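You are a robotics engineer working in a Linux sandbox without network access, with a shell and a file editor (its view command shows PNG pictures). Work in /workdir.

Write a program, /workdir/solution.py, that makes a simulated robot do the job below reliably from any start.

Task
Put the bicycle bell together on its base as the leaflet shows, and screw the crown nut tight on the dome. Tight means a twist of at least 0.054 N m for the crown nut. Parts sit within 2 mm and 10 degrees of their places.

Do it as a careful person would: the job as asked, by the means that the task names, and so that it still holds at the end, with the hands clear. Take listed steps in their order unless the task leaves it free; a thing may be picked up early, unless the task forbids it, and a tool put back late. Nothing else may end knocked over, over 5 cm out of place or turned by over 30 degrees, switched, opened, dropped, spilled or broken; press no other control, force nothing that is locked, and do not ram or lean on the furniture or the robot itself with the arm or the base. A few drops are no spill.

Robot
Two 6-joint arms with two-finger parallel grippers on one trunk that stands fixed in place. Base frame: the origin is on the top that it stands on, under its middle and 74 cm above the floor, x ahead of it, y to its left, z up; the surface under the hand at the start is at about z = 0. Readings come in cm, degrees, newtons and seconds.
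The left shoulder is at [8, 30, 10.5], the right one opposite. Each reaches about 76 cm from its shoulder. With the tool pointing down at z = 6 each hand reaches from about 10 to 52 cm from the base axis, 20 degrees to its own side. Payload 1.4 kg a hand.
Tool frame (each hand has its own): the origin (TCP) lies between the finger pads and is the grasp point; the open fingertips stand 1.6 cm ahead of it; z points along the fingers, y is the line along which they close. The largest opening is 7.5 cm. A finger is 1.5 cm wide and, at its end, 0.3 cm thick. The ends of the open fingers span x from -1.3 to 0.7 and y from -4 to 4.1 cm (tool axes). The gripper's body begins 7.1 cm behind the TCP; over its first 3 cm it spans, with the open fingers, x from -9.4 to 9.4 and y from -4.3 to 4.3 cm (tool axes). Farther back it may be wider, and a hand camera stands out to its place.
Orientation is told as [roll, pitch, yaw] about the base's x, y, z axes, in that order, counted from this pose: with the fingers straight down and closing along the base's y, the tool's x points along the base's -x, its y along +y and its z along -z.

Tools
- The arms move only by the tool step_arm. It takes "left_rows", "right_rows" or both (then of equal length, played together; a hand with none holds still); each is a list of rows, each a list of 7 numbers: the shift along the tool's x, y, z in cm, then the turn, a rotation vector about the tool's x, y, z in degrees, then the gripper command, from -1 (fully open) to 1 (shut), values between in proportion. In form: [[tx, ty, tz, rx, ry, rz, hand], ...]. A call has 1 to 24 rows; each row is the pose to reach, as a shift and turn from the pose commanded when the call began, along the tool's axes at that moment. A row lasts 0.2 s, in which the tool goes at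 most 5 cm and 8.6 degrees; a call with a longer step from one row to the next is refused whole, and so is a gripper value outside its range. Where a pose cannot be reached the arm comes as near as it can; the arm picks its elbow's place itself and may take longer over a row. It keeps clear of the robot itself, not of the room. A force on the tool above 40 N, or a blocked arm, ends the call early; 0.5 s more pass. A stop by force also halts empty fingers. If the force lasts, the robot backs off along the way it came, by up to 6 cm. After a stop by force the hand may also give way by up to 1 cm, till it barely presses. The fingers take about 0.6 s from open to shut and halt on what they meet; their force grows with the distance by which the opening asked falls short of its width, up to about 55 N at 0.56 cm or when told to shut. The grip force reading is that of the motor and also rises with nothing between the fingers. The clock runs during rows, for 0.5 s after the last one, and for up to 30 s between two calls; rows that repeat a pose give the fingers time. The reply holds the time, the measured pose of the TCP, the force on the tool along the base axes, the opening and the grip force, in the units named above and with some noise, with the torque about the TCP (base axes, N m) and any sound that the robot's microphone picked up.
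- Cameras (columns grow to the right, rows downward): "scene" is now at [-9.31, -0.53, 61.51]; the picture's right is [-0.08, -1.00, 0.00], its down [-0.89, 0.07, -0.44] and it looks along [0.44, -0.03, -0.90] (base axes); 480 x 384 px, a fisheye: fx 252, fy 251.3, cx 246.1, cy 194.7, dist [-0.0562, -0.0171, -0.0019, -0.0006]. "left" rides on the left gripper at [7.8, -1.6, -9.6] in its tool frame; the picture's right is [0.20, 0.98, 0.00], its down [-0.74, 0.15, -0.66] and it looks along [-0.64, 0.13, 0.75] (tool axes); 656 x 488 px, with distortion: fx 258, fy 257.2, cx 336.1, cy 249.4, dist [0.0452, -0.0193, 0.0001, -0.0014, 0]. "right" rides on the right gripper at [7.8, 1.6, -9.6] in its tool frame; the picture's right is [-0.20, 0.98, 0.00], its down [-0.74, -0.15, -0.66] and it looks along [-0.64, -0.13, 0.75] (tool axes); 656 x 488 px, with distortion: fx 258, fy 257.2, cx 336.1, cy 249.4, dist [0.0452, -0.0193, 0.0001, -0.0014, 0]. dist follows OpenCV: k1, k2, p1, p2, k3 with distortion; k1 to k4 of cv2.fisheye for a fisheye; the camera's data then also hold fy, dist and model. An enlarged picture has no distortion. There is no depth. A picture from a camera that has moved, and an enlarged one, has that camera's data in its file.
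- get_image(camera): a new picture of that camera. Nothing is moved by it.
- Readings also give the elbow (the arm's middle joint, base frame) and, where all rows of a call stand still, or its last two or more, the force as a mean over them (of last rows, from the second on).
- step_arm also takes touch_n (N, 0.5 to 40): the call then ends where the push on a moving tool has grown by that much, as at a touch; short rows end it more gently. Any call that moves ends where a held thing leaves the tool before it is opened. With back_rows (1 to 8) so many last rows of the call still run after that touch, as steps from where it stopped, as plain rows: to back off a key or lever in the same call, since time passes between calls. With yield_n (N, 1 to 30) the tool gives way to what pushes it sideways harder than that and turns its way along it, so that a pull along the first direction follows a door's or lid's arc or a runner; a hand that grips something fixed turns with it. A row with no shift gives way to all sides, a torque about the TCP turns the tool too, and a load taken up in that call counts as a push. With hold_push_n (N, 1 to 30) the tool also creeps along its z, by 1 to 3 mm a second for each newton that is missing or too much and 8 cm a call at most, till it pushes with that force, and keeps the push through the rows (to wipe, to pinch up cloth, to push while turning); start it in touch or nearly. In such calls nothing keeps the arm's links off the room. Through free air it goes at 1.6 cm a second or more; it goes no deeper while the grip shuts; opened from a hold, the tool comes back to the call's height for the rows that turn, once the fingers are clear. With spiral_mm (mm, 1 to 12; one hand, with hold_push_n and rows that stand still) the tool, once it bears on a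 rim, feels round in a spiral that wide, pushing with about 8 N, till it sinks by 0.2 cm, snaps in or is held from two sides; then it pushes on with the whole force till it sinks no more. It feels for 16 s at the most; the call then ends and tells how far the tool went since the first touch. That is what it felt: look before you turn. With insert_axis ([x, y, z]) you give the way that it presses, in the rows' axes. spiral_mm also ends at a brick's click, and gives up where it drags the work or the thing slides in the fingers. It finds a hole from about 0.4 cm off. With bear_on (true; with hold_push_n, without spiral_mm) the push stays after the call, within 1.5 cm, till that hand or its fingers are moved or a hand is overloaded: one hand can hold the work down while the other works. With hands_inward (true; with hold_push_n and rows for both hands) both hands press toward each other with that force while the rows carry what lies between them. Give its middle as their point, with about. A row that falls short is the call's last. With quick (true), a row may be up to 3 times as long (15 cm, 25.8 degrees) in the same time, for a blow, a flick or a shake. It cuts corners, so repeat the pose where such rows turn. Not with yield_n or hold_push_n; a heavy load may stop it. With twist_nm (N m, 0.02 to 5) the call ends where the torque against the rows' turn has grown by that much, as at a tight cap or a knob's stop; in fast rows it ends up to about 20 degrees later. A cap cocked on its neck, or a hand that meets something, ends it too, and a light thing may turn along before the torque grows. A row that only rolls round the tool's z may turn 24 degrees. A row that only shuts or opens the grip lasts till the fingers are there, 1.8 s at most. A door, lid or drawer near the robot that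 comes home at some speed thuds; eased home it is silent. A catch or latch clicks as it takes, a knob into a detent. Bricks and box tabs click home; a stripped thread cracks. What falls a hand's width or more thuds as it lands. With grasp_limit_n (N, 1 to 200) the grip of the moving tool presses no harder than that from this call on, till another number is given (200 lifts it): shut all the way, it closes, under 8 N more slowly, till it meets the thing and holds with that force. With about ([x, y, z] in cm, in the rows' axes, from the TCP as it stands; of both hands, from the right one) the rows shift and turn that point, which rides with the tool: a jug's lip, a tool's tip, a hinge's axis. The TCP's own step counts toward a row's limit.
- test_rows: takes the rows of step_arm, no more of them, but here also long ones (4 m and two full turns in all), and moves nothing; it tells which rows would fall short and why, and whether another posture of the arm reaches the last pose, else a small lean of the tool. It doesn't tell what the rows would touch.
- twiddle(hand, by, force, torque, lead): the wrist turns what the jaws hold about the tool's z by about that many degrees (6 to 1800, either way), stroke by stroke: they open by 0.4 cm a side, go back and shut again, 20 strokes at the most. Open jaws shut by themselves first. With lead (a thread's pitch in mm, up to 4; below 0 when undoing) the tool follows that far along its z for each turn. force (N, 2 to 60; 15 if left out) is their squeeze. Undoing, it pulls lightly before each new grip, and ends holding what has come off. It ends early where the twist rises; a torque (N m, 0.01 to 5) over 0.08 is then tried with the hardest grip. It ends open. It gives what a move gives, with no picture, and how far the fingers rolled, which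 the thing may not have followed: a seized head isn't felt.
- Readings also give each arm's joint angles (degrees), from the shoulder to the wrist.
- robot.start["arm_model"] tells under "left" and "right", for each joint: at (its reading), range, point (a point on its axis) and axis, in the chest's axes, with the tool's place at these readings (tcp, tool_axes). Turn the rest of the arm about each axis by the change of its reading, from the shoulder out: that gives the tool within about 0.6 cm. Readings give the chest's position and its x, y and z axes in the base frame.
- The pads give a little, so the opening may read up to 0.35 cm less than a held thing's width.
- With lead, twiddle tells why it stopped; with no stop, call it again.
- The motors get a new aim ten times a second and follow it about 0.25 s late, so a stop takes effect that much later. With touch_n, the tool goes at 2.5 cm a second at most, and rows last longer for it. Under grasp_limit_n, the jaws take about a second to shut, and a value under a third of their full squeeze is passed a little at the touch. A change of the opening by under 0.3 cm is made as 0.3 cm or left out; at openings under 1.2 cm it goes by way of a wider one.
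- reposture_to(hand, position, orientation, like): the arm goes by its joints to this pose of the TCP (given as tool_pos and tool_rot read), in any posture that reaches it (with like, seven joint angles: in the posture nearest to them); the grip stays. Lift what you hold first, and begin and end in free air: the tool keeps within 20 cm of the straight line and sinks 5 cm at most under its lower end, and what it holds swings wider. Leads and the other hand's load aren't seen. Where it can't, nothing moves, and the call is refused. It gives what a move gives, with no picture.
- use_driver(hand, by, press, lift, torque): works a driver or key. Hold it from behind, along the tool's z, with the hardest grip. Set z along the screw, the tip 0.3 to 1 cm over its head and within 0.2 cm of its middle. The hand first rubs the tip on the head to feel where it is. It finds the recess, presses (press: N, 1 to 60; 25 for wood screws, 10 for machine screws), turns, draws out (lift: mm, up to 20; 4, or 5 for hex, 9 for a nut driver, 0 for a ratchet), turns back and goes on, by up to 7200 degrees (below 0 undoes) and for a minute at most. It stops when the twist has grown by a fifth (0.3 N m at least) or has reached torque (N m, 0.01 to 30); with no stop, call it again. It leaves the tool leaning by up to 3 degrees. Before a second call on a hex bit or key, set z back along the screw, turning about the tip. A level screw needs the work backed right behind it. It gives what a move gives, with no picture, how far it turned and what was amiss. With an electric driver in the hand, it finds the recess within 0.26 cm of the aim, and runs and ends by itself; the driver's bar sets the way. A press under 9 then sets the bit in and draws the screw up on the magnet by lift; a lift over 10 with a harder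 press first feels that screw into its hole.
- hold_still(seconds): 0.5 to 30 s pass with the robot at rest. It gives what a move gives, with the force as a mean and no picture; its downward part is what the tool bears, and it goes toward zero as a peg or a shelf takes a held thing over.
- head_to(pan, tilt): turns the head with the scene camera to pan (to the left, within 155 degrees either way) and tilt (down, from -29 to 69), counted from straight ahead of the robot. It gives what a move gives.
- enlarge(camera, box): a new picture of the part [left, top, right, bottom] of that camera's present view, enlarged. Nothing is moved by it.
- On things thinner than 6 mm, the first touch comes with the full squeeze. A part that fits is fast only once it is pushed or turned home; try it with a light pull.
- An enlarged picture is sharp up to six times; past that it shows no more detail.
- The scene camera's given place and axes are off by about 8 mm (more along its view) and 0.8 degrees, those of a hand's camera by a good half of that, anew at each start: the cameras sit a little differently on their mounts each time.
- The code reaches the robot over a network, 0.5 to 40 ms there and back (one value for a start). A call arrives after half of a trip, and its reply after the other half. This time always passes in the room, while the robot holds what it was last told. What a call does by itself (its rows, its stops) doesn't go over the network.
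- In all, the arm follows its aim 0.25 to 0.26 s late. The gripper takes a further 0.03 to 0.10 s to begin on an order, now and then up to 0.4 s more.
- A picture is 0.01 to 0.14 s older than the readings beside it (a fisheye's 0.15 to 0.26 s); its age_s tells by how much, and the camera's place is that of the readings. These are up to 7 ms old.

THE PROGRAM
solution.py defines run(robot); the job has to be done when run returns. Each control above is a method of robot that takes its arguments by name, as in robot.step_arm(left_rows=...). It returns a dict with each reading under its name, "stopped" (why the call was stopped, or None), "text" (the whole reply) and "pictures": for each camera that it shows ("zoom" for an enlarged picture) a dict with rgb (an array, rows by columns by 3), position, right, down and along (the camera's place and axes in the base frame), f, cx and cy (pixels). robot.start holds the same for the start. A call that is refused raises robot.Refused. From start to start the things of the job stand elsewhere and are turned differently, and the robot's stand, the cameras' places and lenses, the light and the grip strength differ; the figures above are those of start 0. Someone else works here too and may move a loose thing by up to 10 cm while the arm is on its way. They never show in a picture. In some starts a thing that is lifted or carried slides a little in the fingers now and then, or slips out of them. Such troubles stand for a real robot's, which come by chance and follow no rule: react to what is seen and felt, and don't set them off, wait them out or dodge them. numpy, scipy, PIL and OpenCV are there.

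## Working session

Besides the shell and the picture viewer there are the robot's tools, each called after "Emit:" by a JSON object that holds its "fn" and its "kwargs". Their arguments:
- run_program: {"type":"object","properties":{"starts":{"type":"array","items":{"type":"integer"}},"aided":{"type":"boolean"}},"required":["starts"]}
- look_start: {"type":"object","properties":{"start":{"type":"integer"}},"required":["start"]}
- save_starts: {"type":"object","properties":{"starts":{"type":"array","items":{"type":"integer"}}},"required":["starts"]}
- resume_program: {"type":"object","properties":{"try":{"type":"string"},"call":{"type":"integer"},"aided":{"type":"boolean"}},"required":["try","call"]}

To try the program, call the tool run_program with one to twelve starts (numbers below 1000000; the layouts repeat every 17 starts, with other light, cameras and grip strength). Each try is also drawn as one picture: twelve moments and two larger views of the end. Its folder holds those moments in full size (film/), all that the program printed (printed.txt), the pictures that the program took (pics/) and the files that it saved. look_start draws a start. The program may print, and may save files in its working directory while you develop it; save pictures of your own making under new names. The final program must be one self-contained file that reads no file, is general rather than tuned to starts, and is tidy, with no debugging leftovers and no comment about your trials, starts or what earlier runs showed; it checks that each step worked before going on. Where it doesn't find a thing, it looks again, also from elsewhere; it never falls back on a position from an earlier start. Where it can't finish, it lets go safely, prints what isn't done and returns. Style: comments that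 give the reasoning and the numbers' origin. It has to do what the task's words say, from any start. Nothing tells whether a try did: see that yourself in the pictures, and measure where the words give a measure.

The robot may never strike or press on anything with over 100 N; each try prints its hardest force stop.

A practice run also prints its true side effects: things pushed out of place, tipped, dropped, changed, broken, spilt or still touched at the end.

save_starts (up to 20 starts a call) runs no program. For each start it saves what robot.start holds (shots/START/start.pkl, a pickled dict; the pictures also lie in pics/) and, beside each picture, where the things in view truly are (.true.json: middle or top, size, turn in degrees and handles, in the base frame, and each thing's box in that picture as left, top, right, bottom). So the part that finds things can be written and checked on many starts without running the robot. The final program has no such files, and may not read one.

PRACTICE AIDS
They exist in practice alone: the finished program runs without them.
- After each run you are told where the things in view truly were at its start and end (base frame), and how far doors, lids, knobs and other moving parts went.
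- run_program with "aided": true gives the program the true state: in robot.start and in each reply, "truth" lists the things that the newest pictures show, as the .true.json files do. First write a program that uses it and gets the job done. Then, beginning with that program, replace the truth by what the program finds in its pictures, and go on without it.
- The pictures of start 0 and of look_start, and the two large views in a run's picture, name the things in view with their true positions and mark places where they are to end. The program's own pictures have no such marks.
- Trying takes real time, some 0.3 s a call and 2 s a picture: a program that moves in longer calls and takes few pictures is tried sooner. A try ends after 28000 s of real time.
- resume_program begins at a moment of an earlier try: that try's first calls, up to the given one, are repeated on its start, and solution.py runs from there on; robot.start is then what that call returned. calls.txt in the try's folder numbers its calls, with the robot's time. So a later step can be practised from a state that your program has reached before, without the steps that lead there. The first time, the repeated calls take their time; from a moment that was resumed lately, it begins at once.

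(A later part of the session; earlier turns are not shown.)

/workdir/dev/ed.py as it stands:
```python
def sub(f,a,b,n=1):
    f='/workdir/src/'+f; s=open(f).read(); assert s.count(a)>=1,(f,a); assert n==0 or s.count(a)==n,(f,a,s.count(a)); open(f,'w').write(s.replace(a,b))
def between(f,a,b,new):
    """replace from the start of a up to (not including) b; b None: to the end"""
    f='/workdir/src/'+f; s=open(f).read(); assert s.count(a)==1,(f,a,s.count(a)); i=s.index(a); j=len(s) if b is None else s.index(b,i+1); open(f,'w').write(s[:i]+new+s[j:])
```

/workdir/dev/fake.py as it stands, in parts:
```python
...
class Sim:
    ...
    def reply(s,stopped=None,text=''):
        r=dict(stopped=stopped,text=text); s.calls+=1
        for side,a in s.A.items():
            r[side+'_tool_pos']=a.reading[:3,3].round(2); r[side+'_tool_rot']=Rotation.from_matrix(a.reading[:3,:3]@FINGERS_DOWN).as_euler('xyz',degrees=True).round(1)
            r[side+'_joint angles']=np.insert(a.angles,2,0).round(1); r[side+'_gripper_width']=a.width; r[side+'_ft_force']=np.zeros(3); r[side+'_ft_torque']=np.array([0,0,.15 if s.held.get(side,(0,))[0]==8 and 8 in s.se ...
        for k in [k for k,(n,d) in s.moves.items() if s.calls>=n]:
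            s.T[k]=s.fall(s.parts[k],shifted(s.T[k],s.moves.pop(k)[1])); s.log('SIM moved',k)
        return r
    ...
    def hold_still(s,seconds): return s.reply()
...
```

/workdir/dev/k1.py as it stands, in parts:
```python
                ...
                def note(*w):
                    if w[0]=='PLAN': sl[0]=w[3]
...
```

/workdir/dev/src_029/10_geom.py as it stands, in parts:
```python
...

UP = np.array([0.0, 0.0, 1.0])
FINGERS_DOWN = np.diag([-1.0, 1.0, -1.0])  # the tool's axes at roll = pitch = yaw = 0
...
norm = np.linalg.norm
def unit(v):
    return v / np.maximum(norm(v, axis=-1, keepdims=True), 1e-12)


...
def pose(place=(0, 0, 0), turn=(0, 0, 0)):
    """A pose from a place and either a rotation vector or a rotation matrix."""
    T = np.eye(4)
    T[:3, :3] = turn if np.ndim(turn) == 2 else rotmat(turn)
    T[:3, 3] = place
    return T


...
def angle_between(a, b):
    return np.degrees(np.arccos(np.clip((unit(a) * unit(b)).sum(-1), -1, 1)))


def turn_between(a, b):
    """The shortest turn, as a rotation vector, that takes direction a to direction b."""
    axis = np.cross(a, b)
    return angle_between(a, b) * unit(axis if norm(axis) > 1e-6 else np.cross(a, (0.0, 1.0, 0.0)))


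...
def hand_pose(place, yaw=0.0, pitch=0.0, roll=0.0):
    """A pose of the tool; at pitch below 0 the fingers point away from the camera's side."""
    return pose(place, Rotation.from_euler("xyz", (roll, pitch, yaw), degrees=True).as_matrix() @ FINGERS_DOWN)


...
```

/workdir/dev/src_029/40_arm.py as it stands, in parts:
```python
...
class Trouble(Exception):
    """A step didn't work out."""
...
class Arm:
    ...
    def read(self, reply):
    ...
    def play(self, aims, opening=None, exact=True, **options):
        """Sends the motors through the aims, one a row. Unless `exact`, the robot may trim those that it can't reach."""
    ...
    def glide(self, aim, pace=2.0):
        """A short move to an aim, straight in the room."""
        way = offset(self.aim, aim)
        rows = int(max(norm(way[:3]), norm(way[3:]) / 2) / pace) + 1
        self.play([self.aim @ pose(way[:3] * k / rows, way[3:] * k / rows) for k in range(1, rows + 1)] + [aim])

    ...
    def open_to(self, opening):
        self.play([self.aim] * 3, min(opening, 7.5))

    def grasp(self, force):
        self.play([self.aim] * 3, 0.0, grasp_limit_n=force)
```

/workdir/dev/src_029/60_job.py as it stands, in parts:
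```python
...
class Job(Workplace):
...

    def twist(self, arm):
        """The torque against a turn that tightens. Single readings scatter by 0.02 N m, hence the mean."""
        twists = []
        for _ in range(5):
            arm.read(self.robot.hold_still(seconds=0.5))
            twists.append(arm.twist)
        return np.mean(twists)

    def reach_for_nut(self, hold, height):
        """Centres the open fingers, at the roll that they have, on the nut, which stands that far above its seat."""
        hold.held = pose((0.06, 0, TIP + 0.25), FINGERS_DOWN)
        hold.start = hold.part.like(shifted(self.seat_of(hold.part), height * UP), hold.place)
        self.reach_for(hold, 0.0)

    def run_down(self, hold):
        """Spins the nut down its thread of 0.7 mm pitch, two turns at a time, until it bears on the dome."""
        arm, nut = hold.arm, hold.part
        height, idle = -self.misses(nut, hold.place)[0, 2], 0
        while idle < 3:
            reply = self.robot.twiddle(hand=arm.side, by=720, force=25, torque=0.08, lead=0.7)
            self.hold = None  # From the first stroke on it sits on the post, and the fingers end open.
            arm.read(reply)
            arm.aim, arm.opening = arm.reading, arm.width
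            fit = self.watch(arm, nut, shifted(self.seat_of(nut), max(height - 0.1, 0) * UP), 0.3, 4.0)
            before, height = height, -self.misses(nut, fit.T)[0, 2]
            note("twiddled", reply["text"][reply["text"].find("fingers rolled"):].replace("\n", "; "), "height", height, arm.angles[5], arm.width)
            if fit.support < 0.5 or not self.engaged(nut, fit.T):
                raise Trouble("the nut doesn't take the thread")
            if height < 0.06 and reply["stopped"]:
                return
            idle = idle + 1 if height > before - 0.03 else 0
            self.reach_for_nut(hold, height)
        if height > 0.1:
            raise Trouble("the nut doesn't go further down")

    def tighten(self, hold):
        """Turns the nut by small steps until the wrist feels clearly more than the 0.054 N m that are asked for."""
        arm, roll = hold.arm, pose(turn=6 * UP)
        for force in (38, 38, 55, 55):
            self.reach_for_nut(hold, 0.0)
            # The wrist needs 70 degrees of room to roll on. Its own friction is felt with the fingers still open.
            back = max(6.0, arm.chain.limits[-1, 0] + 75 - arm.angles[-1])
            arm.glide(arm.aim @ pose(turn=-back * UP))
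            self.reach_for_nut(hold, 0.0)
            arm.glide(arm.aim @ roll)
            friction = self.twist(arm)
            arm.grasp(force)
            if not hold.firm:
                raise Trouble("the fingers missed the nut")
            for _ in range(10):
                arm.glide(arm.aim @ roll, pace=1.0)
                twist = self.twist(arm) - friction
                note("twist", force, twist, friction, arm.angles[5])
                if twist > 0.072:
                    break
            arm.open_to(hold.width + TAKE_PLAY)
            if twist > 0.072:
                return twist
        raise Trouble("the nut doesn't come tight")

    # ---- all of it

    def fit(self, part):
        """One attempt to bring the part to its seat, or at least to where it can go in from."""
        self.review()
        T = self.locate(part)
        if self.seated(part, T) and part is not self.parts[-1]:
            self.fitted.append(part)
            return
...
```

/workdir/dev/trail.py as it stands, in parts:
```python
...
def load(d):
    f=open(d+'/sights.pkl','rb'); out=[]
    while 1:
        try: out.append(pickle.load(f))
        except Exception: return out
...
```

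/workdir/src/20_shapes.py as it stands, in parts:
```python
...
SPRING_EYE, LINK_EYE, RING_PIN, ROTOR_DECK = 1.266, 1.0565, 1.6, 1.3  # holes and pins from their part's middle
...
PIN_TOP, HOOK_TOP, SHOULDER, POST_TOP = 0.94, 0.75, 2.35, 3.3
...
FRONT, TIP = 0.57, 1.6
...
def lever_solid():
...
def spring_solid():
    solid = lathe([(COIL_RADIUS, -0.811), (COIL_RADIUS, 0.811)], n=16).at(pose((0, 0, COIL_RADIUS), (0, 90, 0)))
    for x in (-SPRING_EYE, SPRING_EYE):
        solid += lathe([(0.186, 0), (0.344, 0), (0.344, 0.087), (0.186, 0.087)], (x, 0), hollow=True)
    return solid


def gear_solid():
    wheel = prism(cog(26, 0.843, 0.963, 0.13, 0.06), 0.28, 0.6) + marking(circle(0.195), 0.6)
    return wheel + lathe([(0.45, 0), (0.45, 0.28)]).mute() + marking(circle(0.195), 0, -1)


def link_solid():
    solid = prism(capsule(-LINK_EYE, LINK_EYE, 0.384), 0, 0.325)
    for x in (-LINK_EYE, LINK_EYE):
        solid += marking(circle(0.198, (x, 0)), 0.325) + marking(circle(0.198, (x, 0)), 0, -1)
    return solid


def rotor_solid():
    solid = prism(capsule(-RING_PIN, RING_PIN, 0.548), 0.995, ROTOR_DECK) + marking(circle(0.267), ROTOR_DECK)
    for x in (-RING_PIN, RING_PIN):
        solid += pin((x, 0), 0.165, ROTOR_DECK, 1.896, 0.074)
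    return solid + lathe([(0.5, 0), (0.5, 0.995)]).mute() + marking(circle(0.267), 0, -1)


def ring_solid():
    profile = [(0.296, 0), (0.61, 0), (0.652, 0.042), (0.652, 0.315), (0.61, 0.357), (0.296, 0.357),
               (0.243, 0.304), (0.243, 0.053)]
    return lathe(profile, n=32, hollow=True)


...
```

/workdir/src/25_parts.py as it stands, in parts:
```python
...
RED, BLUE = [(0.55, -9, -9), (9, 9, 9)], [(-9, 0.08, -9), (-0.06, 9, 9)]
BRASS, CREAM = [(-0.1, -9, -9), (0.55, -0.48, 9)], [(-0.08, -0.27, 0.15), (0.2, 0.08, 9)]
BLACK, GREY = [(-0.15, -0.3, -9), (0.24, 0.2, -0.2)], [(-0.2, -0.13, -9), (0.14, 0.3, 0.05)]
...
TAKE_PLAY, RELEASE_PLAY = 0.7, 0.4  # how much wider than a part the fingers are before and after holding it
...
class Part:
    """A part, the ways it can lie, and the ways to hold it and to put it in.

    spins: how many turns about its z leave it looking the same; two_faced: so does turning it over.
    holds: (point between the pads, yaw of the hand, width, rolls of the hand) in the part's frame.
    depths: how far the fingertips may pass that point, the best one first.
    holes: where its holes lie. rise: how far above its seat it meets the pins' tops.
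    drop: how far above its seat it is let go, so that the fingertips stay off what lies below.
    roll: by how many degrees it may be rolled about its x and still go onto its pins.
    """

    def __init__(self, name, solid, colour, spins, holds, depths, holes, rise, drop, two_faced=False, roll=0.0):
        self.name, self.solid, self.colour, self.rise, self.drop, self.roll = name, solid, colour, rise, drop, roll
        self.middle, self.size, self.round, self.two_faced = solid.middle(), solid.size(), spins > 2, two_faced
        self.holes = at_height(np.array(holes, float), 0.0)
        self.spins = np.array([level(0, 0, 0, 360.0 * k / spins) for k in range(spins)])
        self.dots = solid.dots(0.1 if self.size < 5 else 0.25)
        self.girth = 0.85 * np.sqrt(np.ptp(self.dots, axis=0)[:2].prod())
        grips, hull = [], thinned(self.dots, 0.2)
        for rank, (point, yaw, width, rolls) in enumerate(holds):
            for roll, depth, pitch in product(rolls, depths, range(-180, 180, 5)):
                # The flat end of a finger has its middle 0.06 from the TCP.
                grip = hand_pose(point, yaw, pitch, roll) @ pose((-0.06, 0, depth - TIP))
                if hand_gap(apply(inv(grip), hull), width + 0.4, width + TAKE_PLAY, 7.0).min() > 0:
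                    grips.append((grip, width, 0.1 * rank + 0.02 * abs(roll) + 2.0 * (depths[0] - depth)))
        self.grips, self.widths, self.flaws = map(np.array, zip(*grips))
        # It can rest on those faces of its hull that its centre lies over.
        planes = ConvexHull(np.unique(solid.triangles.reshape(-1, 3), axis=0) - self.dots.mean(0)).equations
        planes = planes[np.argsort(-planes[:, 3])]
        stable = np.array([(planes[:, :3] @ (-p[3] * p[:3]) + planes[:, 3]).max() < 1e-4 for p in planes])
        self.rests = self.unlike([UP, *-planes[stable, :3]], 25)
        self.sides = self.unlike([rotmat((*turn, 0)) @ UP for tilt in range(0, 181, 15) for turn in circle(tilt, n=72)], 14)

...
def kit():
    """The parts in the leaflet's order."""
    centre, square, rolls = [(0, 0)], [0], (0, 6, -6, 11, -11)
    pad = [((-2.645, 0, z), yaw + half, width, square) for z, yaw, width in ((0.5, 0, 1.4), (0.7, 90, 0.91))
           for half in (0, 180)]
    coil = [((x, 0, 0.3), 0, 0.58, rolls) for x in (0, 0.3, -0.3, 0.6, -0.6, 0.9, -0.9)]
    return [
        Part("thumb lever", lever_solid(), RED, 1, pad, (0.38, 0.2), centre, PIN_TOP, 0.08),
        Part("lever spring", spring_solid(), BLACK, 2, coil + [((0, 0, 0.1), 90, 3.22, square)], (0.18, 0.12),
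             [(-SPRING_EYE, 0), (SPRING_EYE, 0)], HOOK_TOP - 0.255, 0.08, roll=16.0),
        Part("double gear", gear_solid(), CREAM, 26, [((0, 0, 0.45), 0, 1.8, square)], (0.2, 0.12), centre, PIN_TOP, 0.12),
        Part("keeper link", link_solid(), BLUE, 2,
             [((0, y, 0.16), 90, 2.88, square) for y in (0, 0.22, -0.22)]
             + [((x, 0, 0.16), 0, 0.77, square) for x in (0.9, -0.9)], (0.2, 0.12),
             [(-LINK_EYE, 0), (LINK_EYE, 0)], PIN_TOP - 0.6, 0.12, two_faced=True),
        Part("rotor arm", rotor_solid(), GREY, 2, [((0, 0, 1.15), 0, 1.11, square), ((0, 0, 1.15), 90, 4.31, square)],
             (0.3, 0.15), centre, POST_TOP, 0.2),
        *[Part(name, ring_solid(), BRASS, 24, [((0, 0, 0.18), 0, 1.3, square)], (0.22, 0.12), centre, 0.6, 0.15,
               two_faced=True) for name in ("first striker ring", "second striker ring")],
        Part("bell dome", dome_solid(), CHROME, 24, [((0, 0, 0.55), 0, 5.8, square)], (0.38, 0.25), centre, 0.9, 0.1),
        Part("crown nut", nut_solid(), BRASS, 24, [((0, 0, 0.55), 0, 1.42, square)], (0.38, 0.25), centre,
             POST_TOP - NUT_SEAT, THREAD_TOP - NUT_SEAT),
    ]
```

View /tmp/m.png

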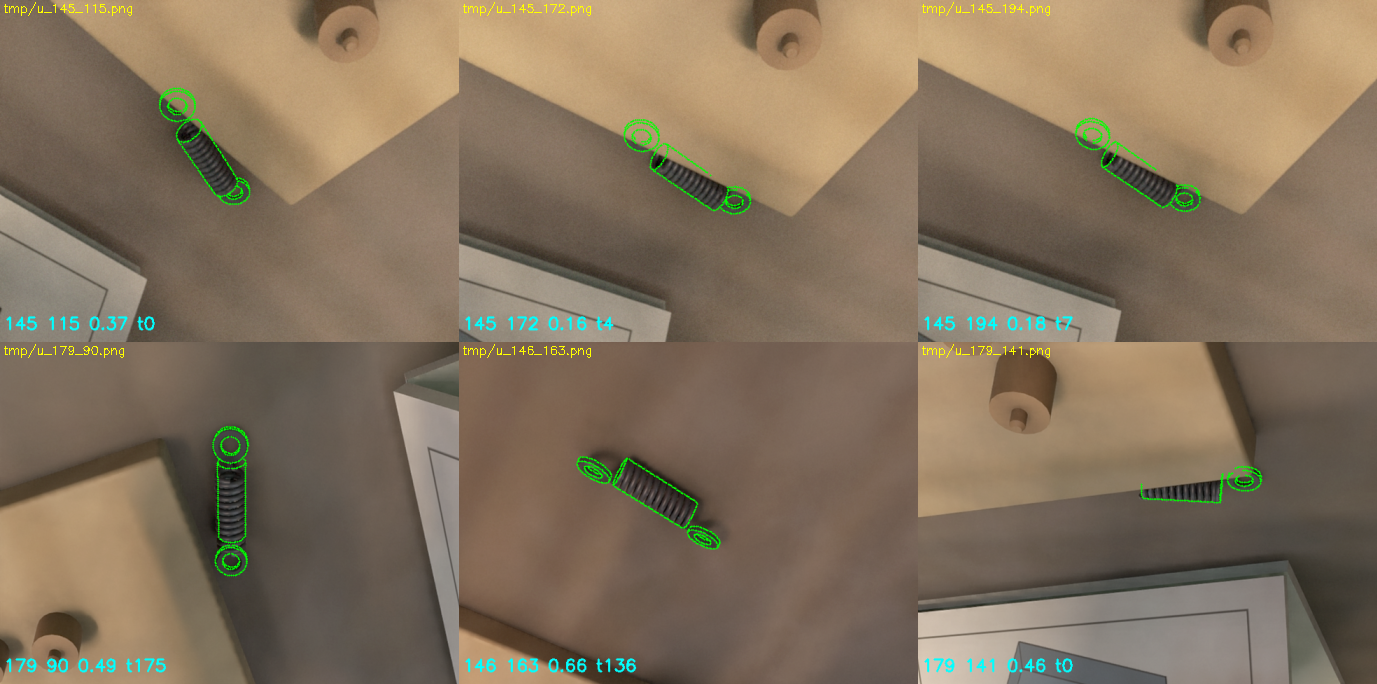

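```bash
cd /workdir; grep -h -A0 "twiddled\|^twist" runs/029_start196/log.txt runs/029_start200/log.txt runs/029_start198/log.txt | cut -c1-330; grep -h "^twist" runs/028_*/log.txt | awk '{printf "%s %.3f | ", $2,$3} END{print ""}'
```

```text
twiddled fingers rolled: 520.0; strokes: 4; stopped: the grip shut on nothing height 0.36793355010323125 -68.29443495125473 0.0
--
twiddled fingers rolled: 720.0; strokes: 5 height 0.2352689666001595 93.70913897112301 2.16
--
twiddled fingers rolled: 360.0; strokes: 3; stopped: the grip shut on nothing height 0.16135819180903255 -70.43328576716716 0.0
--
twiddled fingers rolled: 390.0; strokes: 3; stopped: the grip shut on nothing height 0.08523852801444498 -74.12724466731207 0.0
--
twiddled fingers rolled: 459.0; strokes: 5; stopped: the twist at the wrist rose to the torque asked for height 0.00700121431220424 -1.9542857878427777 2.26
--
twist 38 0.051359509619357466 0.005705678672620701 3.3874959076214997
twist 38 0.019226916808430194 0.005705678672620701 9.038042197738449
twist 38 0.03439875195362389 0.005705678672620701 14.283226009170718
twist 38 0.0901306987472627 0.005705678672620701 19.061230542453202
--
twiddled fingers rolled: 720.0; strokes: 6 height 0.34594105603543035 -71.18090907843641 2.22
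--
twiddled fingers rolled: 720.0; strokes: 5 height 0.20058079711106913 94.3443928126491 2.22
--
twiddled fingers rolled: 720.0; strokes: 5 height 0.06439513508128414 92.65895151162549 2.21
--
twiddled fingers rolled: 283.0; strokes: 4; stopped: the twist at the wrist rose to the torque asked for height -0.07345179123746348 -32.921419258530555 2.21
--
twist 38 0.0482676742247362 0.013355494247725651 -27.85868531812681
twist 38 0.007753075274509663 0.013355494247725651 -22.263870135487473
twist 38 0.024412399442777694 0.013355494247725651 -16.69841983418285
twist 38 0.05292771898111644 0.013355494247725651 -11.728544761907152
twist 38 0.04931972955118573 0.013355494247725651 -6.0323046434953005
twist 38 -0.008621417631900724 0.013355494247725651 -0.38981577812656726
twist 38 0.024347058449755214 0.013355494247725651 4.669095083208398
twist 38 0.03436125716028038 0.013355494247725651 10.037394386385621
twist 38 0.03247283470730637 0.013355494247725651 15.384503844272338
twist 38 -0.003866470597210278 0.013355494247725651 21.14859823443252
--
twist 38 0.051634054484152175 0.004005614869715987 26.69718366289556
twist 38 0.09570438369400949 0.004005614869715987 32.08055391501916
--
twiddled fingers rolled: 360.0; strokes: 8 height 0.3995777554256108 -88.31245487939455 2.2
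--
twiddled fingers rolled: 430.0; strokes: 7 height 0.32589069842229 -95.43779312421668 2.2
--
twiddled fingers rolled: 435.0; strokes: 8 height 0.21250500005477058 5.645053203988582 2.2
--
twiddled fingers rolled: 400.0; strokes: 9 height 0.16135089945566072 46.55754991676339 4.18
--
twiddled fingers rolled: 330.0; strokes: 7 height 0.10439576532058936 48.20108220586421 2.17
--
twiddled fingers rolled: 332.0; strokes: 8 height 0.017608443417028496 48.67437877106282 2.23
--
twiddled fingers rolled: 179.0; strokes: 5; stopped: the twist at the wrist rose to the torque asked for height 0.023817773186610935 93.50316858555958 2.2
--
twist 38 0.07209599900923899 0.01618490486452932 87.30910208446782
38 0.042 | 38 0.038 | 38 0.024 | 38 0.015 | 38 0.030 | 38 0.035 | 38 -0.007 | 38 -0.002 | 38 -0.006 | 38 0.012 | 38 0.046 | 38 0.043 | 38 0.034 | 38 0.065 | 38 0.026 | 38 0.077 | 38 0.012 | 38 0.032 | 38 0.036 | 38 0.020 | 38 0.029 | 38 0.024 | 38 0.033 | 38 0.023 | 38 0.022 | 38 0.047 | 38 0.015 | 38 -0.002 | 38 0.005 | 38 0.026 | 38 0.012 | 38 0.023 | 38 0.117 | 
```

```bash
cd /workdir; grep -n -B6 -A25 "TROUBLE" runs/029_start196/log.txt | cut -c1-220 | head -70
```

```text
545-#315 t798 c282 orient right sup 0.86 n 108 [ 0.05  0.12 -0.01  0.13  0.1   0.13]
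546-#316 t798 c282 part bell dome sup 0.91 n 375 [-0.01  0.01  0.02 -0.03 -0.07  0.03]
547-   slide [ 0.02  0.   -0.03]
548-   miss [0.05 0.08 0.01] False 0.0
549-grasped 5.68 5.8 [ 0.01 -0.03 -0.05  0.09  0.1   0.22]
550-stopped ['time_s: 804.5', "right joints allow a turn about the tool's z of: [130.0, -120.0]", 'heard: thud', 'stopped in row 8 (right hand): the held thing left the tool; the commanded pose is now the measured one']
551:TROUBLE bell dome the right hand stopped short (stopped in row 8 (right hand): the held thing left the tool; the commanded pose is now the measured one)
552-lag [-0.15  0.3   0.25 -0.03 -0.14 -0.09]
553-lay down bell dome [20.01 18.    1.91] 8.537736462515939e-07
554-#317 t835 c288 check base  sup 0.74 n 232 [ 0.01  0.01 -0.    0.   -0.   -0.01]
555-still bell dome -0.05
556-#318 t835 c290 scan bell dome 0.67 sup 0.60 n 173 [  0.76 -10.21  -6.05   0.18   2.93   7.7 ]
557-still crown nut 1.4
558-#319 t845 c291 orient left sup 0.38 n 202 [ 0.18 -0.04 -0.45  1.89 -0.26 -0.3 ]
559-#320 t845 c297 inspect bell dome 1.21 t0 sup 0.77 n 353 [ 1.36  0.46 -0.16  0.02 -0.08 -2.95]
560-PLAN bell dome right m3.81 sl0.0 pl1.40 as0.00 [ 30.08 -16.68   0.93] t0 [  0.  -0. -18.] [  0.   0. 120.] [0.   0.   0.17]
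561-#321 t864 c299 orient right sup 0.89 n 192 [ 0.23  0.04 -0.05  0.28  0.26 -0.03]
562-#322 t864 c300 part bell dome sup 0.78 n 375 [-0.78 -0.93  0.03 -0.02 -0.03  4.23]
563-   slide [ 0.02 -0.01 -0.03]
564-#323 t869 c300 orient right sup 0.90 n 200 [ 0.16  0.12 -0.03  0.13  0.14  0.16]
565-#324 t869 c300 part bell dome sup 0.82 n 375 [-0.02  0.    0.01 -0.06 -0.01 -0.19]
566-   slide [ 0.02 -0.01 -0.03]
567-   miss [ 0.13  0.15 -1.05] False 0.0
568-#325 t872 c300 orient right sup 0.91 n 208 [ 0.11  0.1  -0.07  0.05  0.08  0.11]
569-#326 t872 c300 part bell dome sup 0.86 n 375 [-0.02 -0.    0.   -0.07 -0.08  0.25]
570-   slide [ 0.02 -0.01 -0.03]
571-   miss [ 0.11  0.09 -0.05] False 0.0
572-#327 t878 c301 orient right sup 0.91 n 209 [ 0.07  0.01 -0.02  0.05  0.03  0.04]
573-#328 t878 c301 part bell dome sup 0.86 n 375 [-0.   -0.01  0.02 -0.06 -0.07  0.01]
574-   slide [ 0.02 -0.01 -0.03]
575-   miss [-0.02 -0.08 -0.03] False 0.0
576-grasped 5.7 5.8 [ 0.07 -0.11 -0.02  0.07  0.04  0.26]
--
699-#420 t1058 c337 orient right sup 0.91 n 176 [-0.   -0.12 -0.09 -0.03  0.14 -0.1 ]
700-#421 t1058 c338 base right sup 0.85 n 136 [-0.02 -0.02  0.04 -0.04 -0.04 -0.21]
701-#422 t1058 c338 orient left sup 0.86 n 235 [ 0.08  0.07 -0.12 -0.2   0.08 -0.11]
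702-#423 t1058 c338 base left sup 0.85 n 193 [ 0.05  0.02 -0.01  0.07 -0.01  0.15]
703-#424 t1058 c338 watch crown nut sup 0.80 n 349 [ 0.   -0.01  0.    0.15 -0.43  0.  ]
704-   miss [-0.21 -0.09 -0.83] True 0.0
705:TROUBLE crown nut the fingers don't get around the crown nut
706-#425 t1070 c339 check base  sup 0.80 n 128 [ 0.03 -0.01 -0.    0.   -0.    0.06]
707-lag [ 0.3   0.13  0.28  0.53  0.34 -0.15]
708-#426 t1076 c339 orient left sup 0.48 n 188 [-0.01  0.05 -0.05  0.69 -2.37  1.37]
709-#427 t1076 c345 inspect crown nut 1.08 t0 sup 0.73 n 375 [ 0.87  0.23 -0.12 -0.05 -0.07  7.22]
710-stand by right 4.2712213260042 35.26999850802936
711-oracle left hand would fall short: row 8, 9, 10, 11 (row 8: joint 6 at its end (1 is at the shoulder); short by 7.8 cm and 130.0 degrees; another posture of the arm reaches the last pose)
712-#428 t1086 c346 orient left sup 0.59 n 190 [ 0.    0.09 -0.19  0.58 -2.82  0.56]
713-#429 t1086 c346 base left sup 0.84 n 158 [ 0.91  0.25 -0.15  0.21 -0.79  0.34]
714-#430 t1086 c346 orient right sup 0.88 n 247 [-0.27  0.17  0.04  0.18  0.13  0.24]
715-#431 t1086 c347 base right sup 0.78 n 168 [-0.13 -0.06  0.08 -0.14 -0.04 -0.02]
716-#432 t1086 c350 watch crown nut sup 0.83 n 474 [-0.9  -0.13  0.11  0.15 -0.01  0.  ]
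717-PLAN crown nut right m3.60 sl0.0 pl1.40 as0.00 [28.07 -7.02 10.08] t0 [ -0.  -0. 127.] [  0.   0. 105.] [0.   0.   0.17]
718-stand by left 4.430719212964939 43.419037246570845
719-oracle right hand would fall short: row 8, 9, 10, 11 (row 8: joint 6 at its end (1 is at the shoulder); short by 8.3 cm and 129.0 degrees; another posture of the arm reaches the last pose)
720-#433 t1107 c352 orient right sup 0.93 n 181 [-0.06 -0.23 -0.1   0.02  0.   -0.16]
721-#434 t1107 c352 base right sup 0.83 n 135 [-0.03 -0.04  0.04 -0.01 -0.06 -0.22]
722-#435 t1107 c352 orient left sup 0.85 n 233 [-0.68  0.04 -0.04 -0.33  0.88 -0.27]
723-#436 t1107 c352 base left sup 0.83 n 204 [-0.91  0.    0.06 -0.    0.82  0.07]
724-#437 t1107 c353 watch crown nut sup 0.80 n 448 [ 0.   -0.    0.01  0.35 -0.02  0.  ]
725-#438 t1110 c353 orient right sup 0.90 n 176 [ 0.08 -0.02 -0.06  0.06 -0.07 -0.06]
726-#439 t1110 c353 base right sup 0.85 n 131 [-0.01 -0.    0.04 -0.04 -0.08 -0.13]
727-#440 t1110 c353 orient left sup 0.86 n 231 [-0.05  0.16 -0.06 -0.2   0.21  0.01]
728-#441 t1110 c354 base left sup 0.84 n 193 [-0.03  0.11  0.03  0.11  0.09  0.27]
729-#442 t1110 c354 watch crown nut sup 0.79 n 450 [-0.   -0.   -0.01  0.19 -0.03  0.  ]
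730-   miss [ 0.06  0.01 -1.12] False 0.0
--
764-#469 t1242 c370 orient right sup 0.91 n 176 [ 0.07 -0.08 -0.09  0.05  0.09 -0.03]
765-#470 t1242 c370 base right sup 0.85 n 138 [-0.   -0.01  0.02  0.   -0.01 -0.23]
766-#471 t1242 c370 orient left sup 0.86 n 232 [ 0.06  0.04 -0.13 -0.22  0.12 -0.11]
767-#472 t1242 c370 base left sup 0.84 n 197 [ 0.03 -0.01 -0.01  0.02  0.06  0.08]
```

```bash
cd /workdir; cat > /tmp/e.py <<'EOF'
exec(open('/workdir/dev/ed.py').read())
sub('40_arm.py','''        self.play([self.aim] * 3, 0.0, grasp_limit_n=force)
''','''        """Shuts the fingers, and waits until they have come to rest."""
        for _ in range(4):
            before = self.width
            self.play([self.aim] * 3, 0.0, grasp_limit_n=force)
            if abs(self.width - before) < 0.1:
                break
''')
sub('60_job.py','''            arm.aim, arm.opening = arm.reading, arm.width
''','''            # The hand may creep up between the strokes, until the fingers shut above the nut.
            arm.aim, bears = arm.reading, reply["stopped"] and arm.width > 1
            arm.open_to(hold.width + TAKE_PLAY)
''')
sub('60_job.py','''height < 0.06 and reply["stopped"]''','''height < 0.06 and bears''')
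sub('60_job.py',"it sits on the post, and the fingers end open.","it sits on the post.")
between('60_job.py','    def twist(self, arm):','    def reach_for_nut','''    def twist(self, arm):
        """The torque against a turn that tightens, as a mean of five readings."""
        twists = []
        for _ in range(5):
            arm.read(self.robot.hold_still(seconds=0.5))
            twists.append(arm.twist)
        return np.mean(twists)

''')
between('60_job.py','    def tighten(self, hold):','    # ---- all of it','''    def tighten(self, hold):
        """Turns the nut by small steps until the wrist feels clearly more than the 0.054 N m that are asked for.

        The wrist's own friction changes by some 0.02 N m from step to step, so it has to feel twice as much,
        and over 0.07 N m at the step before. A nut that bears gains about 0.012 N m a degree.
        """
        arm = hold.arm
        for force in (38, 38, 55, 55):
            self.reach_for_nut(hold, 0.0)
            # The wrist needs 70 degrees of room to roll on. Its own friction is felt with the fingers still open.
            back = max(6.0, arm.chain.limits[-1, 0] + 80 - arm.angles[-1])
            arm.glide(arm.aim @ pose(turn=-back * UP))
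            self.reach_for_nut(hold, 0.0)
            arm.glide(arm.aim @ pose(turn=6 * UP))
            friction = self.twist(arm)
            arm.grasp(force)
            if not hold.firm:
                raise Trouble("the fingers missed the nut")
            rolled, twist, tight = 0.0, 0.0, False
            while rolled < 66 and not tight:
                step, before = 2.5 if twist > 0.06 else 5.0, twist
                arm.glide(arm.aim @ pose(turn=step * UP), pace=1.0)
                rolled, twist = rolled + step, self.twist(arm) - friction
                tight = twist > 0.108 and before > 0.07 or twist > 0.14
                note("twist", force, twist, friction, arm.angles[5], rolled)
            note("tight", arm, tight, friction)
            arm.open_to(hold.width + TAKE_PLAY)
            if tight:
                return twist
        raise Trouble("the nut doesn't come tight")

''')
EOF
python3 /tmp/e.py; cat dev/k1.py; cat /tmp/k1a.txt | tail -40
```

```text
# planning bench: random landings of each part; is there a hold?
__name__='x'; exec(open('/workdir/dev/fake.py').read())
def setup(st,k):
    S=Sim(st); J=Job(S); J.set_bell(S.W); J.set_board(S.W); J.leaflet=S.L; J.room.clouds['leaflet']=apply(S.L,LEAFLET.dots(1.))
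    for i,p in enumerate(J.parts):
        if i<k: J.set_place(p,J.seat_of(p)); J.fitted.append(p)
        elif i>k: J.set_place(p,S.T[i])
    return S,J
def landing(S,J,p,rng):
    while True:
        spot=apply(S.W,(rng.uniform(-13,13),rng.uniform(-20,20),-6)); r=rng.integers(len(p.rests))
        T=S.fall(p,shifted(p.lying(p.rests[r],[rng.uniform(0,360)])[0],spot)); d=apply(T,p.dots)
        others=np.concatenate([c for n,c in J.room.clouds.items() if n not in (p.name,'board')])
        g=cKDTree(others).query(d[d[:,2]>d[:,2].min()+.3] if (d[:,2]>d[:,2].min()+.3).any() else d)[0].min()
        c=apply(T,p.dots.mean(0))
        if g>.2 and c[2]-J.room.bearer(c[None])[0]<p.size/2: return T,r
if 1:
    rng=np.random.default_rng(int(sys.argv[1])); out=[]
    for k in map(int,sys.argv[2].split(',')):
        for st in (0,5,8,14,16):
            S,J=setup(st,k); p=J.parts[k]
            for n in range(int(sys.argv[3])):
                T,r=landing(S,J,p,rng); J.set_place(p,T); sl=[0]
                def note(*w):
                    if w[0]=='PLAN': sl[0]=w[3]
                try:
                    h=J.choose(p,T); res='direct' if h.goal is not None else 'turn'
                    if res=='turn':
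                        t=put_downs(J.room,h); res+=f' {tilt_of(t[0]@h.held):.0f}' if t else ' NOPUT'
                    res+=f' sl{sl[0]} pl{h.play:.2f}'
                except Trouble: res='NONE'
                print(p.name[:12],st,'rest',r,f'lean {norm(lean_of(p,T)):.0f}',apply(inv(S.W)@T,p.middle).round(1),res,flush=True); out.append((st,k,T,res))
    pickle.dump(out,open(f'/tmp/k1_{sys.argv[1]}.pkl','wb'))
bell dome 0 rest 1 lean 0 [ 8.4 -8.  -5.1] turn 85 sl0.0 pl1.40
bell dome 0 rest 1 lean 19 [ -7.4 -13.   -4.7] turn 65 sl0.0 pl1.40
bell dome 0 rest 0 lean 13 [-11.1 -17.3  -5.5] direct sl0.0 pl1.40
bell dome 0 rest 0 lean 0 [  0.5 -14.9  -5.1] direct sl0.0 pl1.40
bell dome 0 rest 0 lean 0 [ 9.6 -4.7 -5.1] direct sl0.0 pl1.40
bell dome 0 rest 1 lean 21 [ 11.1 -10.7  -5.5] turn 65 sl0.0 pl1.40
bell dome 0 rest 1 lean 3 [-3.4 14.6 -5.1] turn 80 sl0.0 pl1.05
made up lever spring
bell dome 5 rest 1 lean 7 [12.5  9.3 -5.9] turn 80 sl0.0 pl1.40
bell dome 5 rest 0 lean 17 [10.3 -9.1 -5.2] direct sl0.0 pl1.40
bell dome 5 rest 1 lean 0 [ -0.1 -12.8  -5.1] turn 85 sl0.0 pl1.40
bell dome 5 rest 0 lean 0 [ -3.  -10.5  -5.1] direct sl0.0 pl0.82
bell dome 5 rest 1 lean 19 [ 7.  18.  -5.6] turn 65 sl0.0 pl1.40
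bell dome 5 rest 0 lean 17 [ -4.  -16.7  -5.2] direct sl0.0 pl1.40
bell dome 5 rest 1 lean 19 [10.9 17.4 -5.6] turn 70 sl0.0 pl1.40
bell dome 5 rest 0 lean 11 [  0.1 -18.5  -5.5] direct sl0.0 pl1.40
bell dome 8 rest 0 lean 0 [ 9.3 -2.7 -5.1] direct sl0.0 pl1.40
bell dome 8 rest 1 lean 23 [-7.4 10.4 -4.5] turn 60 sl0.0 pl1.40
bell dome 8 rest 0 lean 0 [-7.3  4.  -5.1] direct sl0.0 pl1.40
bell dome 8 rest 1 lean 5 [ 2.1 12.6 -5.1] turn 80 sl0.0 pl1.40
bell dome 8 rest 0 lean 0 [ -0.1 -16.1  -5.1] direct sl0.0 pl1.40
bell dome 8 rest 0 lean 13 [ 7.8 15.7 -4.8] direct sl0.0 pl1.40
bell dome 8 rest 0 lean 0 [-3.4 -9.9 -5.1] direct sl0.0 pl0.93
bell dome 8 rest 0 lean 0 [  8.  -10.6  -5.1] direct sl0.0 pl1.40
bell dome 14 rest 1 lean 0 [  5.5 -12.   -5.1] turn 85 sl0.0 pl1.40
bell dome 14 rest 1 lean 21 [ 11.2 -13.5  -5.6] turn 65 sl0.0 pl1.40
bell dome 14 rest 1 lean 0 [  7.2 -10.3  -5.1] turn 85 sl0.0 pl1.40
bell dome 14 rest 0 lean 9 [-3.6 -8.4 -4.7] direct sl0.0 pl1.40
bell dome 14 rest 1 lean 0 [-9.5 -0.7 -5.1] turn 85 sl0.0 pl1.40
bell dome 14 rest 1 lean 9 [10.  13.4 -5.1] turn 75 sl0.0 pl1.40
bell dome 14 rest 0 lean 13 [ 3.9 17.9 -5.4] direct sl0.0 pl1.40
bell dome 14 rest 1 lean 35 [-7.  10.9 -4.2] turn 50 sl0.0 pl1.40
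bell dome 16 rest 0 lean 0 [-12.1 -18.6  -6. ] direct sl0.0 pl1.40
bell dome 16 rest 1 lean 0 [ 9.6 -6.7 -5.1] turn 85 sl0.0 pl1.40
bell dome 16 rest 0 lean 21 [-4.7  9.5 -4.3] direct sl0.0 pl1.40
bell dome 16 rest 0 lean 0 [ 9.7 14.7 -5.1] direct sl0.0 pl0.93
bell dome 16 rest 0 lean 15 [ 4.9 14.5 -4.5] direct sl0.0 pl1.40
bell dome 16 rest 0 lean 17 [  6.6 -16.9  -5.2] direct sl0.0 pl1.40
bell dome 16 rest 0 lean 17 [ 6.5  8.2 -4.4] direct sl0.0 pl1.40
bell dome 16 rest 0 lean 0 [ 7.8 -6.7 -5.1] direct sl0.0 pl1.40
```

```bash
cd /workdir; export OMP_NUM_THREADS=1; python3 dev/k1.py 1 0 16 > /tmp/k1a.txt 2>&1 &
cd /workdir; sleep 20; cat > /tmp/e.py <<'EOF'
exec(open('/workdir/dev/ed.py').read())
sub('25_parts.py',"holds: (point between the pads, yaw of the hand, width, rolls of the hand) in the part's frame.","holds: (point between the pads, line along which they close, width, rolls of the hand) in the part's frame.")
sub('25_parts.py',"for rank, (point, yaw, width, rolls) in enumerate(holds):","for rank, (point, line, width, rolls) in enumerate(holds):\n            frame = pose(point, turn_between(Y, line))")
sub('25_parts.py',"grip = hand_pose(point, yaw, pitch, roll) @ pose((-0.06, 0, depth - TIP))","grip = frame @ hand_pose((0, 0, 0), 0, pitch, roll) @ pose((-0.06, 0, depth - TIP))")
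sub('10_geom.py',"UP = np.array([0.0, 0.0, 1.0])","X, Y, UP = np.eye(3)")
sub('10_geom.py',"""    axis = np.cross(a, b)
    return angle_between(a, b) * unit(axis if norm(axis) > 1e-6 else np.cross(a, (0.0, 1.0, 0.0)))""","""    axis = next((axis for axis in np.cross(a, [b, Y]) if norm(axis) > 1e-6), UP)
    return angle_between(a, b) * unit(axis)""")
between('25_parts.py','    pad = [((-2.645','        Part("bell dome"','''    pad = [((-2.645, 0, z), way * line, width, square) for z, line, width in ((0.5, Y, 1.4), (0.7, -X, 0.91))
           for way in (1, -1)]
    # These are for a lever that has fallen on its side or its back.
    fallen = [(point, way * line, width, square) for way in (1, -1)
              for point, line, width in (((-2.645, 0, 0.5), UP, 1.0), ((-1.4, 0, 0.05), Y, 0.81))]
    coil = [((x, 0, 0.3), Y, 0.58, rolls) for x in (0, 0.3, -0.3, 0.6, -0.6, 0.9, -0.9)]
    return [
        Part("thumb lever", lever_solid(), RED, 1, pad + fallen, (0.38, 0.2), centre, PIN_TOP, 0.08),
        Part("lever spring", spring_solid(), BLACK, 2, coil + [((0, 0, 0.1), -X, 3.22, square)], (0.18, 0.12),
             [(-SPRING_EYE, 0), (SPRING_EYE, 0)], HOOK_TOP - 0.255, 0.08, roll=16.0),
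        Part("double gear", gear_solid(), CREAM, 26, [((0, 0, 0.45), Y, 1.8, square)], (0.2, 0.12), centre, PIN_TOP, 0.12),
        Part("keeper link", link_solid(), BLUE, 2,
             [((0, y, 0.16), -X, 2.88, square) for y in (0, 0.22, -0.22)]
             + [((x, 0, 0.16), Y, 0.77, square) for x in (0.9, -0.9)], (0.2, 0.12),
             [(-LINK_EYE, 0), (LINK_EYE, 0)], PIN_TOP - 0.6, 0.12, two_faced=True),
        Part("rotor arm", rotor_solid(), GREY, 2, [((0, 0, 1.15), Y, 1.11, square), ((0, 0, 1.15), -X, 4.31, square)],
             (0.3, 0.15), centre, POST_TOP, 0.2),
        *[Part(name, ring_solid(), BRASS, 24, [((0, 0, 0.18), Y, 1.3, square)], (0.22, 0.12), centre, 0.6, 0.15,
               two_faced=True) for name in ("first striker ring", "second striker ring")],
''')
sub('25_parts.py',"((0, 0, 0.55), 0, ","((0, 0, 0.55), Y, ",0)
EOF
python3 - <<'EOF'
exec(open('/workdir/dev/env.py').read()); pickle.dump([p.grips for p in kit()],open('/tmp/g0.pkl','wb'))
EOF
python3 /tmp/e.py; python3 - <<'EOF'
exec(open('/workdir/dev/env.py').read())
for p,g in zip(kit(),pickle.load(open('/tmp/g0.pkl','rb'))): print(p.name,len(g),len(p.grips),np.abs(g-p.grips[:len(g)]).max())
EOF
python3 dev/k1.py 1 0 16 > /tmp/k1b.txt 2>&1; wait; paste <(grep thumb /tmp/k1a.txt | awk '{printf "%-75s\n",$0}') <(grep thumb /tmp/k1b.txt | sed 's/.*\] //') | grep -v "direct sl0.0 pl1.40 *\sdirect sl0.0 pl1.40"
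```

```text
thumb lever 248 602 4.440892098500626e-16
lever spring 4700 4700 4.440892098500626e-16
double gear 144 144 0.0
keeper link 720 720 4.440892098500626e-16
rotor arm 288 288 4.440892098500626e-16
first striker ring 144 144 0.0
second striker ring 144 144 0.0
bell dome 144 144 0.0
crown nut 144 144 0.0
thumb lever 0 rest 0 lean 0 [-2.4  2.  -3.1] turn 0 sl0.0 pl1.40           	turn 0 sl0.0 pl1.40
thumb lever 0 rest 5 lean 35 [ 5.8  1.9 -4.1] turn 0 sl0.0 pl1.17          	turn 0 sl0.0 pl1.17
thumb lever 0 rest 2 lean 35 [-8.8 18.8 -6. ] turn 0 sl0.0 pl1.40          	turn 0 sl0.0 pl1.40
thumb lever 0 rest 3 lean 35 [ 3.2 11.1 -5.4] turn 120 sl0.04 pl0.26       	turn 100 sl0.0 pl1.17
thumb lever 0 rest 3 lean 35 [-11.4   5.6  -6.3] turn 100 sl0.25 pl0.43    	turn 100 sl0.0 pl1.05
thumb lever 0 rest 2 lean 35 [ 2.4 -9.6 -5.3] NONE                         	NONE
thumb lever 0 rest 4 lean 35 [ 8.4  7.3 -5.1] turn 0 sl0.0 pl1.40          	turn 0 sl0.0 pl1.40
thumb lever 0 rest 4 lean 35 [  7.9 -12.4  -5.1] turn 0 sl0.0 pl1.40       	turn 0 sl0.0 pl1.40
thumb lever 0 rest 5 lean 35 [ 9.  14.5 -4.1] turn 10 sl0.0 pl1.40         	turn 10 sl0.0 pl1.40
thumb lever 0 rest 5 lean 35 [ -6.  -19.9  -5. ] turn 3 sl0.0 pl0.70       	turn 3 sl0.0 pl0.70
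thumb lever 0 rest 5 lean 35 [ 5.8 13.6 -4.1] turn 13 sl0.25 pl0.16        	turn 13 sl0.25 pl0.16
thumb lever 0 rest 1 lean 15 [ 3.7 12.2 -5.7] turn 120 sl0.0 pl1.05        	turn 100 sl0.0 pl1.17
thumb lever 5 rest 2 lean 25 [-9.1 -0.7 -5.6] NONE                         	turn 35 sl0.0 pl1.40
thumb lever 5 rest 5 lean 35 [  2.2 -19.2  -5. ] turn 18 sl0.0 pl0.70      	turn 0 sl0.0 pl0.93
thumb lever 5 rest 2 lean 35 [10.9 13.1 -5.6] turn 0 sl0.0 pl1.40          	turn 0 sl0.0 pl1.40
thumb lever 5 rest 5 lean 35 [-6.5 10.9 -4. ] turn 15 sl0.04 pl0.64        	turn 15 sl0.04 pl0.64
thumb lever 5 rest 4 lean 9 [  8.6 -17.5  -5.9] NONE                       	turn 35 sl0.0 pl1.40
thumb lever 5 rest 3 lean 35 [-8.3 -4.1 -5.3] NONE                         	NONE
thumb lever 5 rest 3 lean 35 [ 9.5  5.3 -5.4] NONE                         	NONE
thumb lever 5 rest 1 lean 29 [-6.4 10.5 -5.1] turn 95 sl0.0 pl1.28         	turn 95 sl0.0 pl1.28
thumb lever 5 rest 4 lean 35 [-3.3 -3.1 -2.5] NONE                         	NONE
thumb lever 5 rest 2 lean 35 [-10.2 -11.9  -5.6] turn 0 sl0.25 pl0.43      	turn 35 sl0.0 pl1.40
thumb lever 5 rest 4 lean 35 [ 7.1 11.7 -5.1] NONE                         	NONE
thumb lever 5 rest 4 lean 35 [10.9  7.7 -5.4] NONE                         	turn 35 sl0.04 pl0.43
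thumb lever 5 rest 3 lean 10 [-11.   -0.5  -5.8] NONE                      	turn 35 sl0.0 pl1.40
thumb lever 5 rest 1 lean 1 [ 0.2 11.4 -5.9] turn 100 sl0.0 pl1.40         	turn 100 sl0.0 pl1.40
thumb lever 5 rest 0 lean 0 [-2.6 -8.2 -5.7] direct sl0.0 pl0.82           	direct sl0.0 pl0.82
thumb lever 5 rest 4 lean 19 [-9.8  9.4 -5.6] NONE                         	turn 35 sl0.0 pl1.40
thumb lever 8 rest 1 lean 1 [-7.  13.6 -5.9] turn 90 sl0.0 pl1.40          	turn 75 sl0.0 pl1.40
thumb lever 8 rest 4 lean 35 [12.3  5.1 -6. ] NONE                         	NONE
thumb lever 8 rest 4 lean 35 [-7.7 19.6 -6. ] direct sl0.0 pl0.93          	direct sl0.0 pl0.93
thumb lever 8 rest 2 lean 35 [-5.6  9.9 -5.1] turn 0 sl0.0 pl0.82          	turn 0 sl0.0 pl0.82
thumb lever 8 rest 2 lean 29 [-7.6 16.2 -5.6] NONE                         	turn 35 sl0.0 pl1.17
thumb lever 8 rest 4 lean 35 [ 2.8 12.3 -5.1] NONE                         	NONE
thumb lever 8 rest 3 lean 35 [  6.8 -18.9  -6.3] turn 100 sl0.25 pl0.43    	turn 100 sl0.0 pl1.17
thumb lever 8 rest 1 lean 15 [ 2.8 14.5 -5.7] turn 100 sl0.0 pl1.17        	turn 85 sl0.0 pl1.40
thumb lever 8 rest 4 lean 35 [-5.4 11.3 -5.1] direct sl0.0 pl0.55          	direct sl0.0 pl0.55
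thumb lever 8 rest 2 lean 35 [-11.   18.5  -6. ] turn 0 sl0.0 pl1.40       	turn 0 sl0.0 pl1.40
thumb lever 8 rest 2 lean 35 [-8.2  7.  -5.1] NONE                         	NONE
thumb lever 8 rest 3 lean 35 [ 11.7 -13.8  -6.2] turn 95 sl0.25 pl0.43     	turn 95 sl0.0 pl1.17
thumb lever 8 rest 5 lean 35 [-9.1  8.9 -4.1] turn 3 sl0.0 pl1.40          	turn 3 sl0.0 pl1.40
thumb lever 8 rest 1 lean 15 [-11.7 -13.   -6.4] turn 80 sl0.0 pl1.40      	turn 80 sl0.0 pl1.40
thumb lever 14 rest 5 lean 35 [ 7.7  6.7 -4. ] turn 10 sl0.25 pl0.43       	turn 10 sl0.25 pl0.43
thumb lever 14 rest 0 lean 0 [ 3.9  4.3 -3.1] direct sl0.0 pl0.93          	direct sl0.0 pl0.93
thumb lever 14 rest 5 lean 35 [-12.2  13.1  -5. ] turn 3 sl0.0 pl1.40      	turn 3 sl0.0 pl1.40
thumb lever 14 rest 4 lean 7 [-10.6  18.5  -5.9] NONE                      	turn 35 sl0.0 pl0.93
thumb lever 14 rest 3 lean 35 [-12.2  12.3  -6.3] turn 120 sl0.0 pl0.55    	turn 95 sl0.0 pl1.17
thumb lever 14 rest 3 lean 31 [10.8  6.8 -6. ] NONE                        	NONE
thumb lever 14 rest 2 lean 35 [-11.3 -13.4  -6. ] NONE                     	turn 35 sl0.0 pl0.63
thumb lever 14 rest 2 lean 0 [ 2.  18.7 -6.1] NONE                         	turn 35 sl0.0 pl0.70
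thumb lever 14 rest 3 lean 8 [  8.8 -17.7  -5.9] NONE                      	NONE
thumb lever 16 rest 2 lean 35 [  3.1 -10.   -5.3] NONE                     	NONE
thumb lever 16 rest 3 lean 27 [-11.6 -11.6  -6.2] turn 115 sl0.25 pl0.43   	turn 115 sl0.0 pl0.55
thumb lever 16 rest 2 lean 0 [  3.6 -18.1  -6.1] NONE                      	turn 35 sl0.0 pl1.40
thumb lever 16 rest 4 lean 7 [-10.9  -9.1  -5.9] NONE                      	turn 35 sl0.0 pl0.82
thumb lever 16 rest 4 lean 35 [  6.3 -15.   -5.1] turn 0 sl0.0 pl1.40      	turn 0 sl0.0 pl1.40
thumb lever 16 rest 4 lean 35 [-8.3  5.1 -5.1] direct sl0.0 pl1.28         	direct sl0.0 pl1.28
thumb lever 16 rest 2 lean 35 [-6.7 -0.3 -5.3] NONE                        	NONE
thumb lever 16 rest 3 lean 35 [  1.  -11.5  -5.4] turn 120 sl0.04 pl0.43   	turn 100 sl0.0 pl1.05
thumb lever 16 rest 1 lean 21 [-5.8 16.5 -6.2] NONE                        	turn 110 sl0.0 pl1.40
thumb lever 16 rest 3 lean 35 [-8.5 -0.6 -5.4] NONE                        	turn 95 sl0.0 pl1.05
thumb lever 16 rest 2 lean 35 [ -1.9 -15.1  -5.1] turn 0 sl0.0 pl1.40      	turn 0 sl0.0 pl1.40
thumb lever 16 rest 5 lean 35 [ 4.9 13.4 -4. ] NONE                        	turn 35 sl0.25 pl0.43
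thumb lever 16 rest 2 lean 35 [ 8.1 19.2 -6. ] NONE                        	turn 35 sl0.0 pl0.73
thumb lever 16 rest 3 lean 31 [-10.4  -0.9  -5.9] NONE                     	NONE
```

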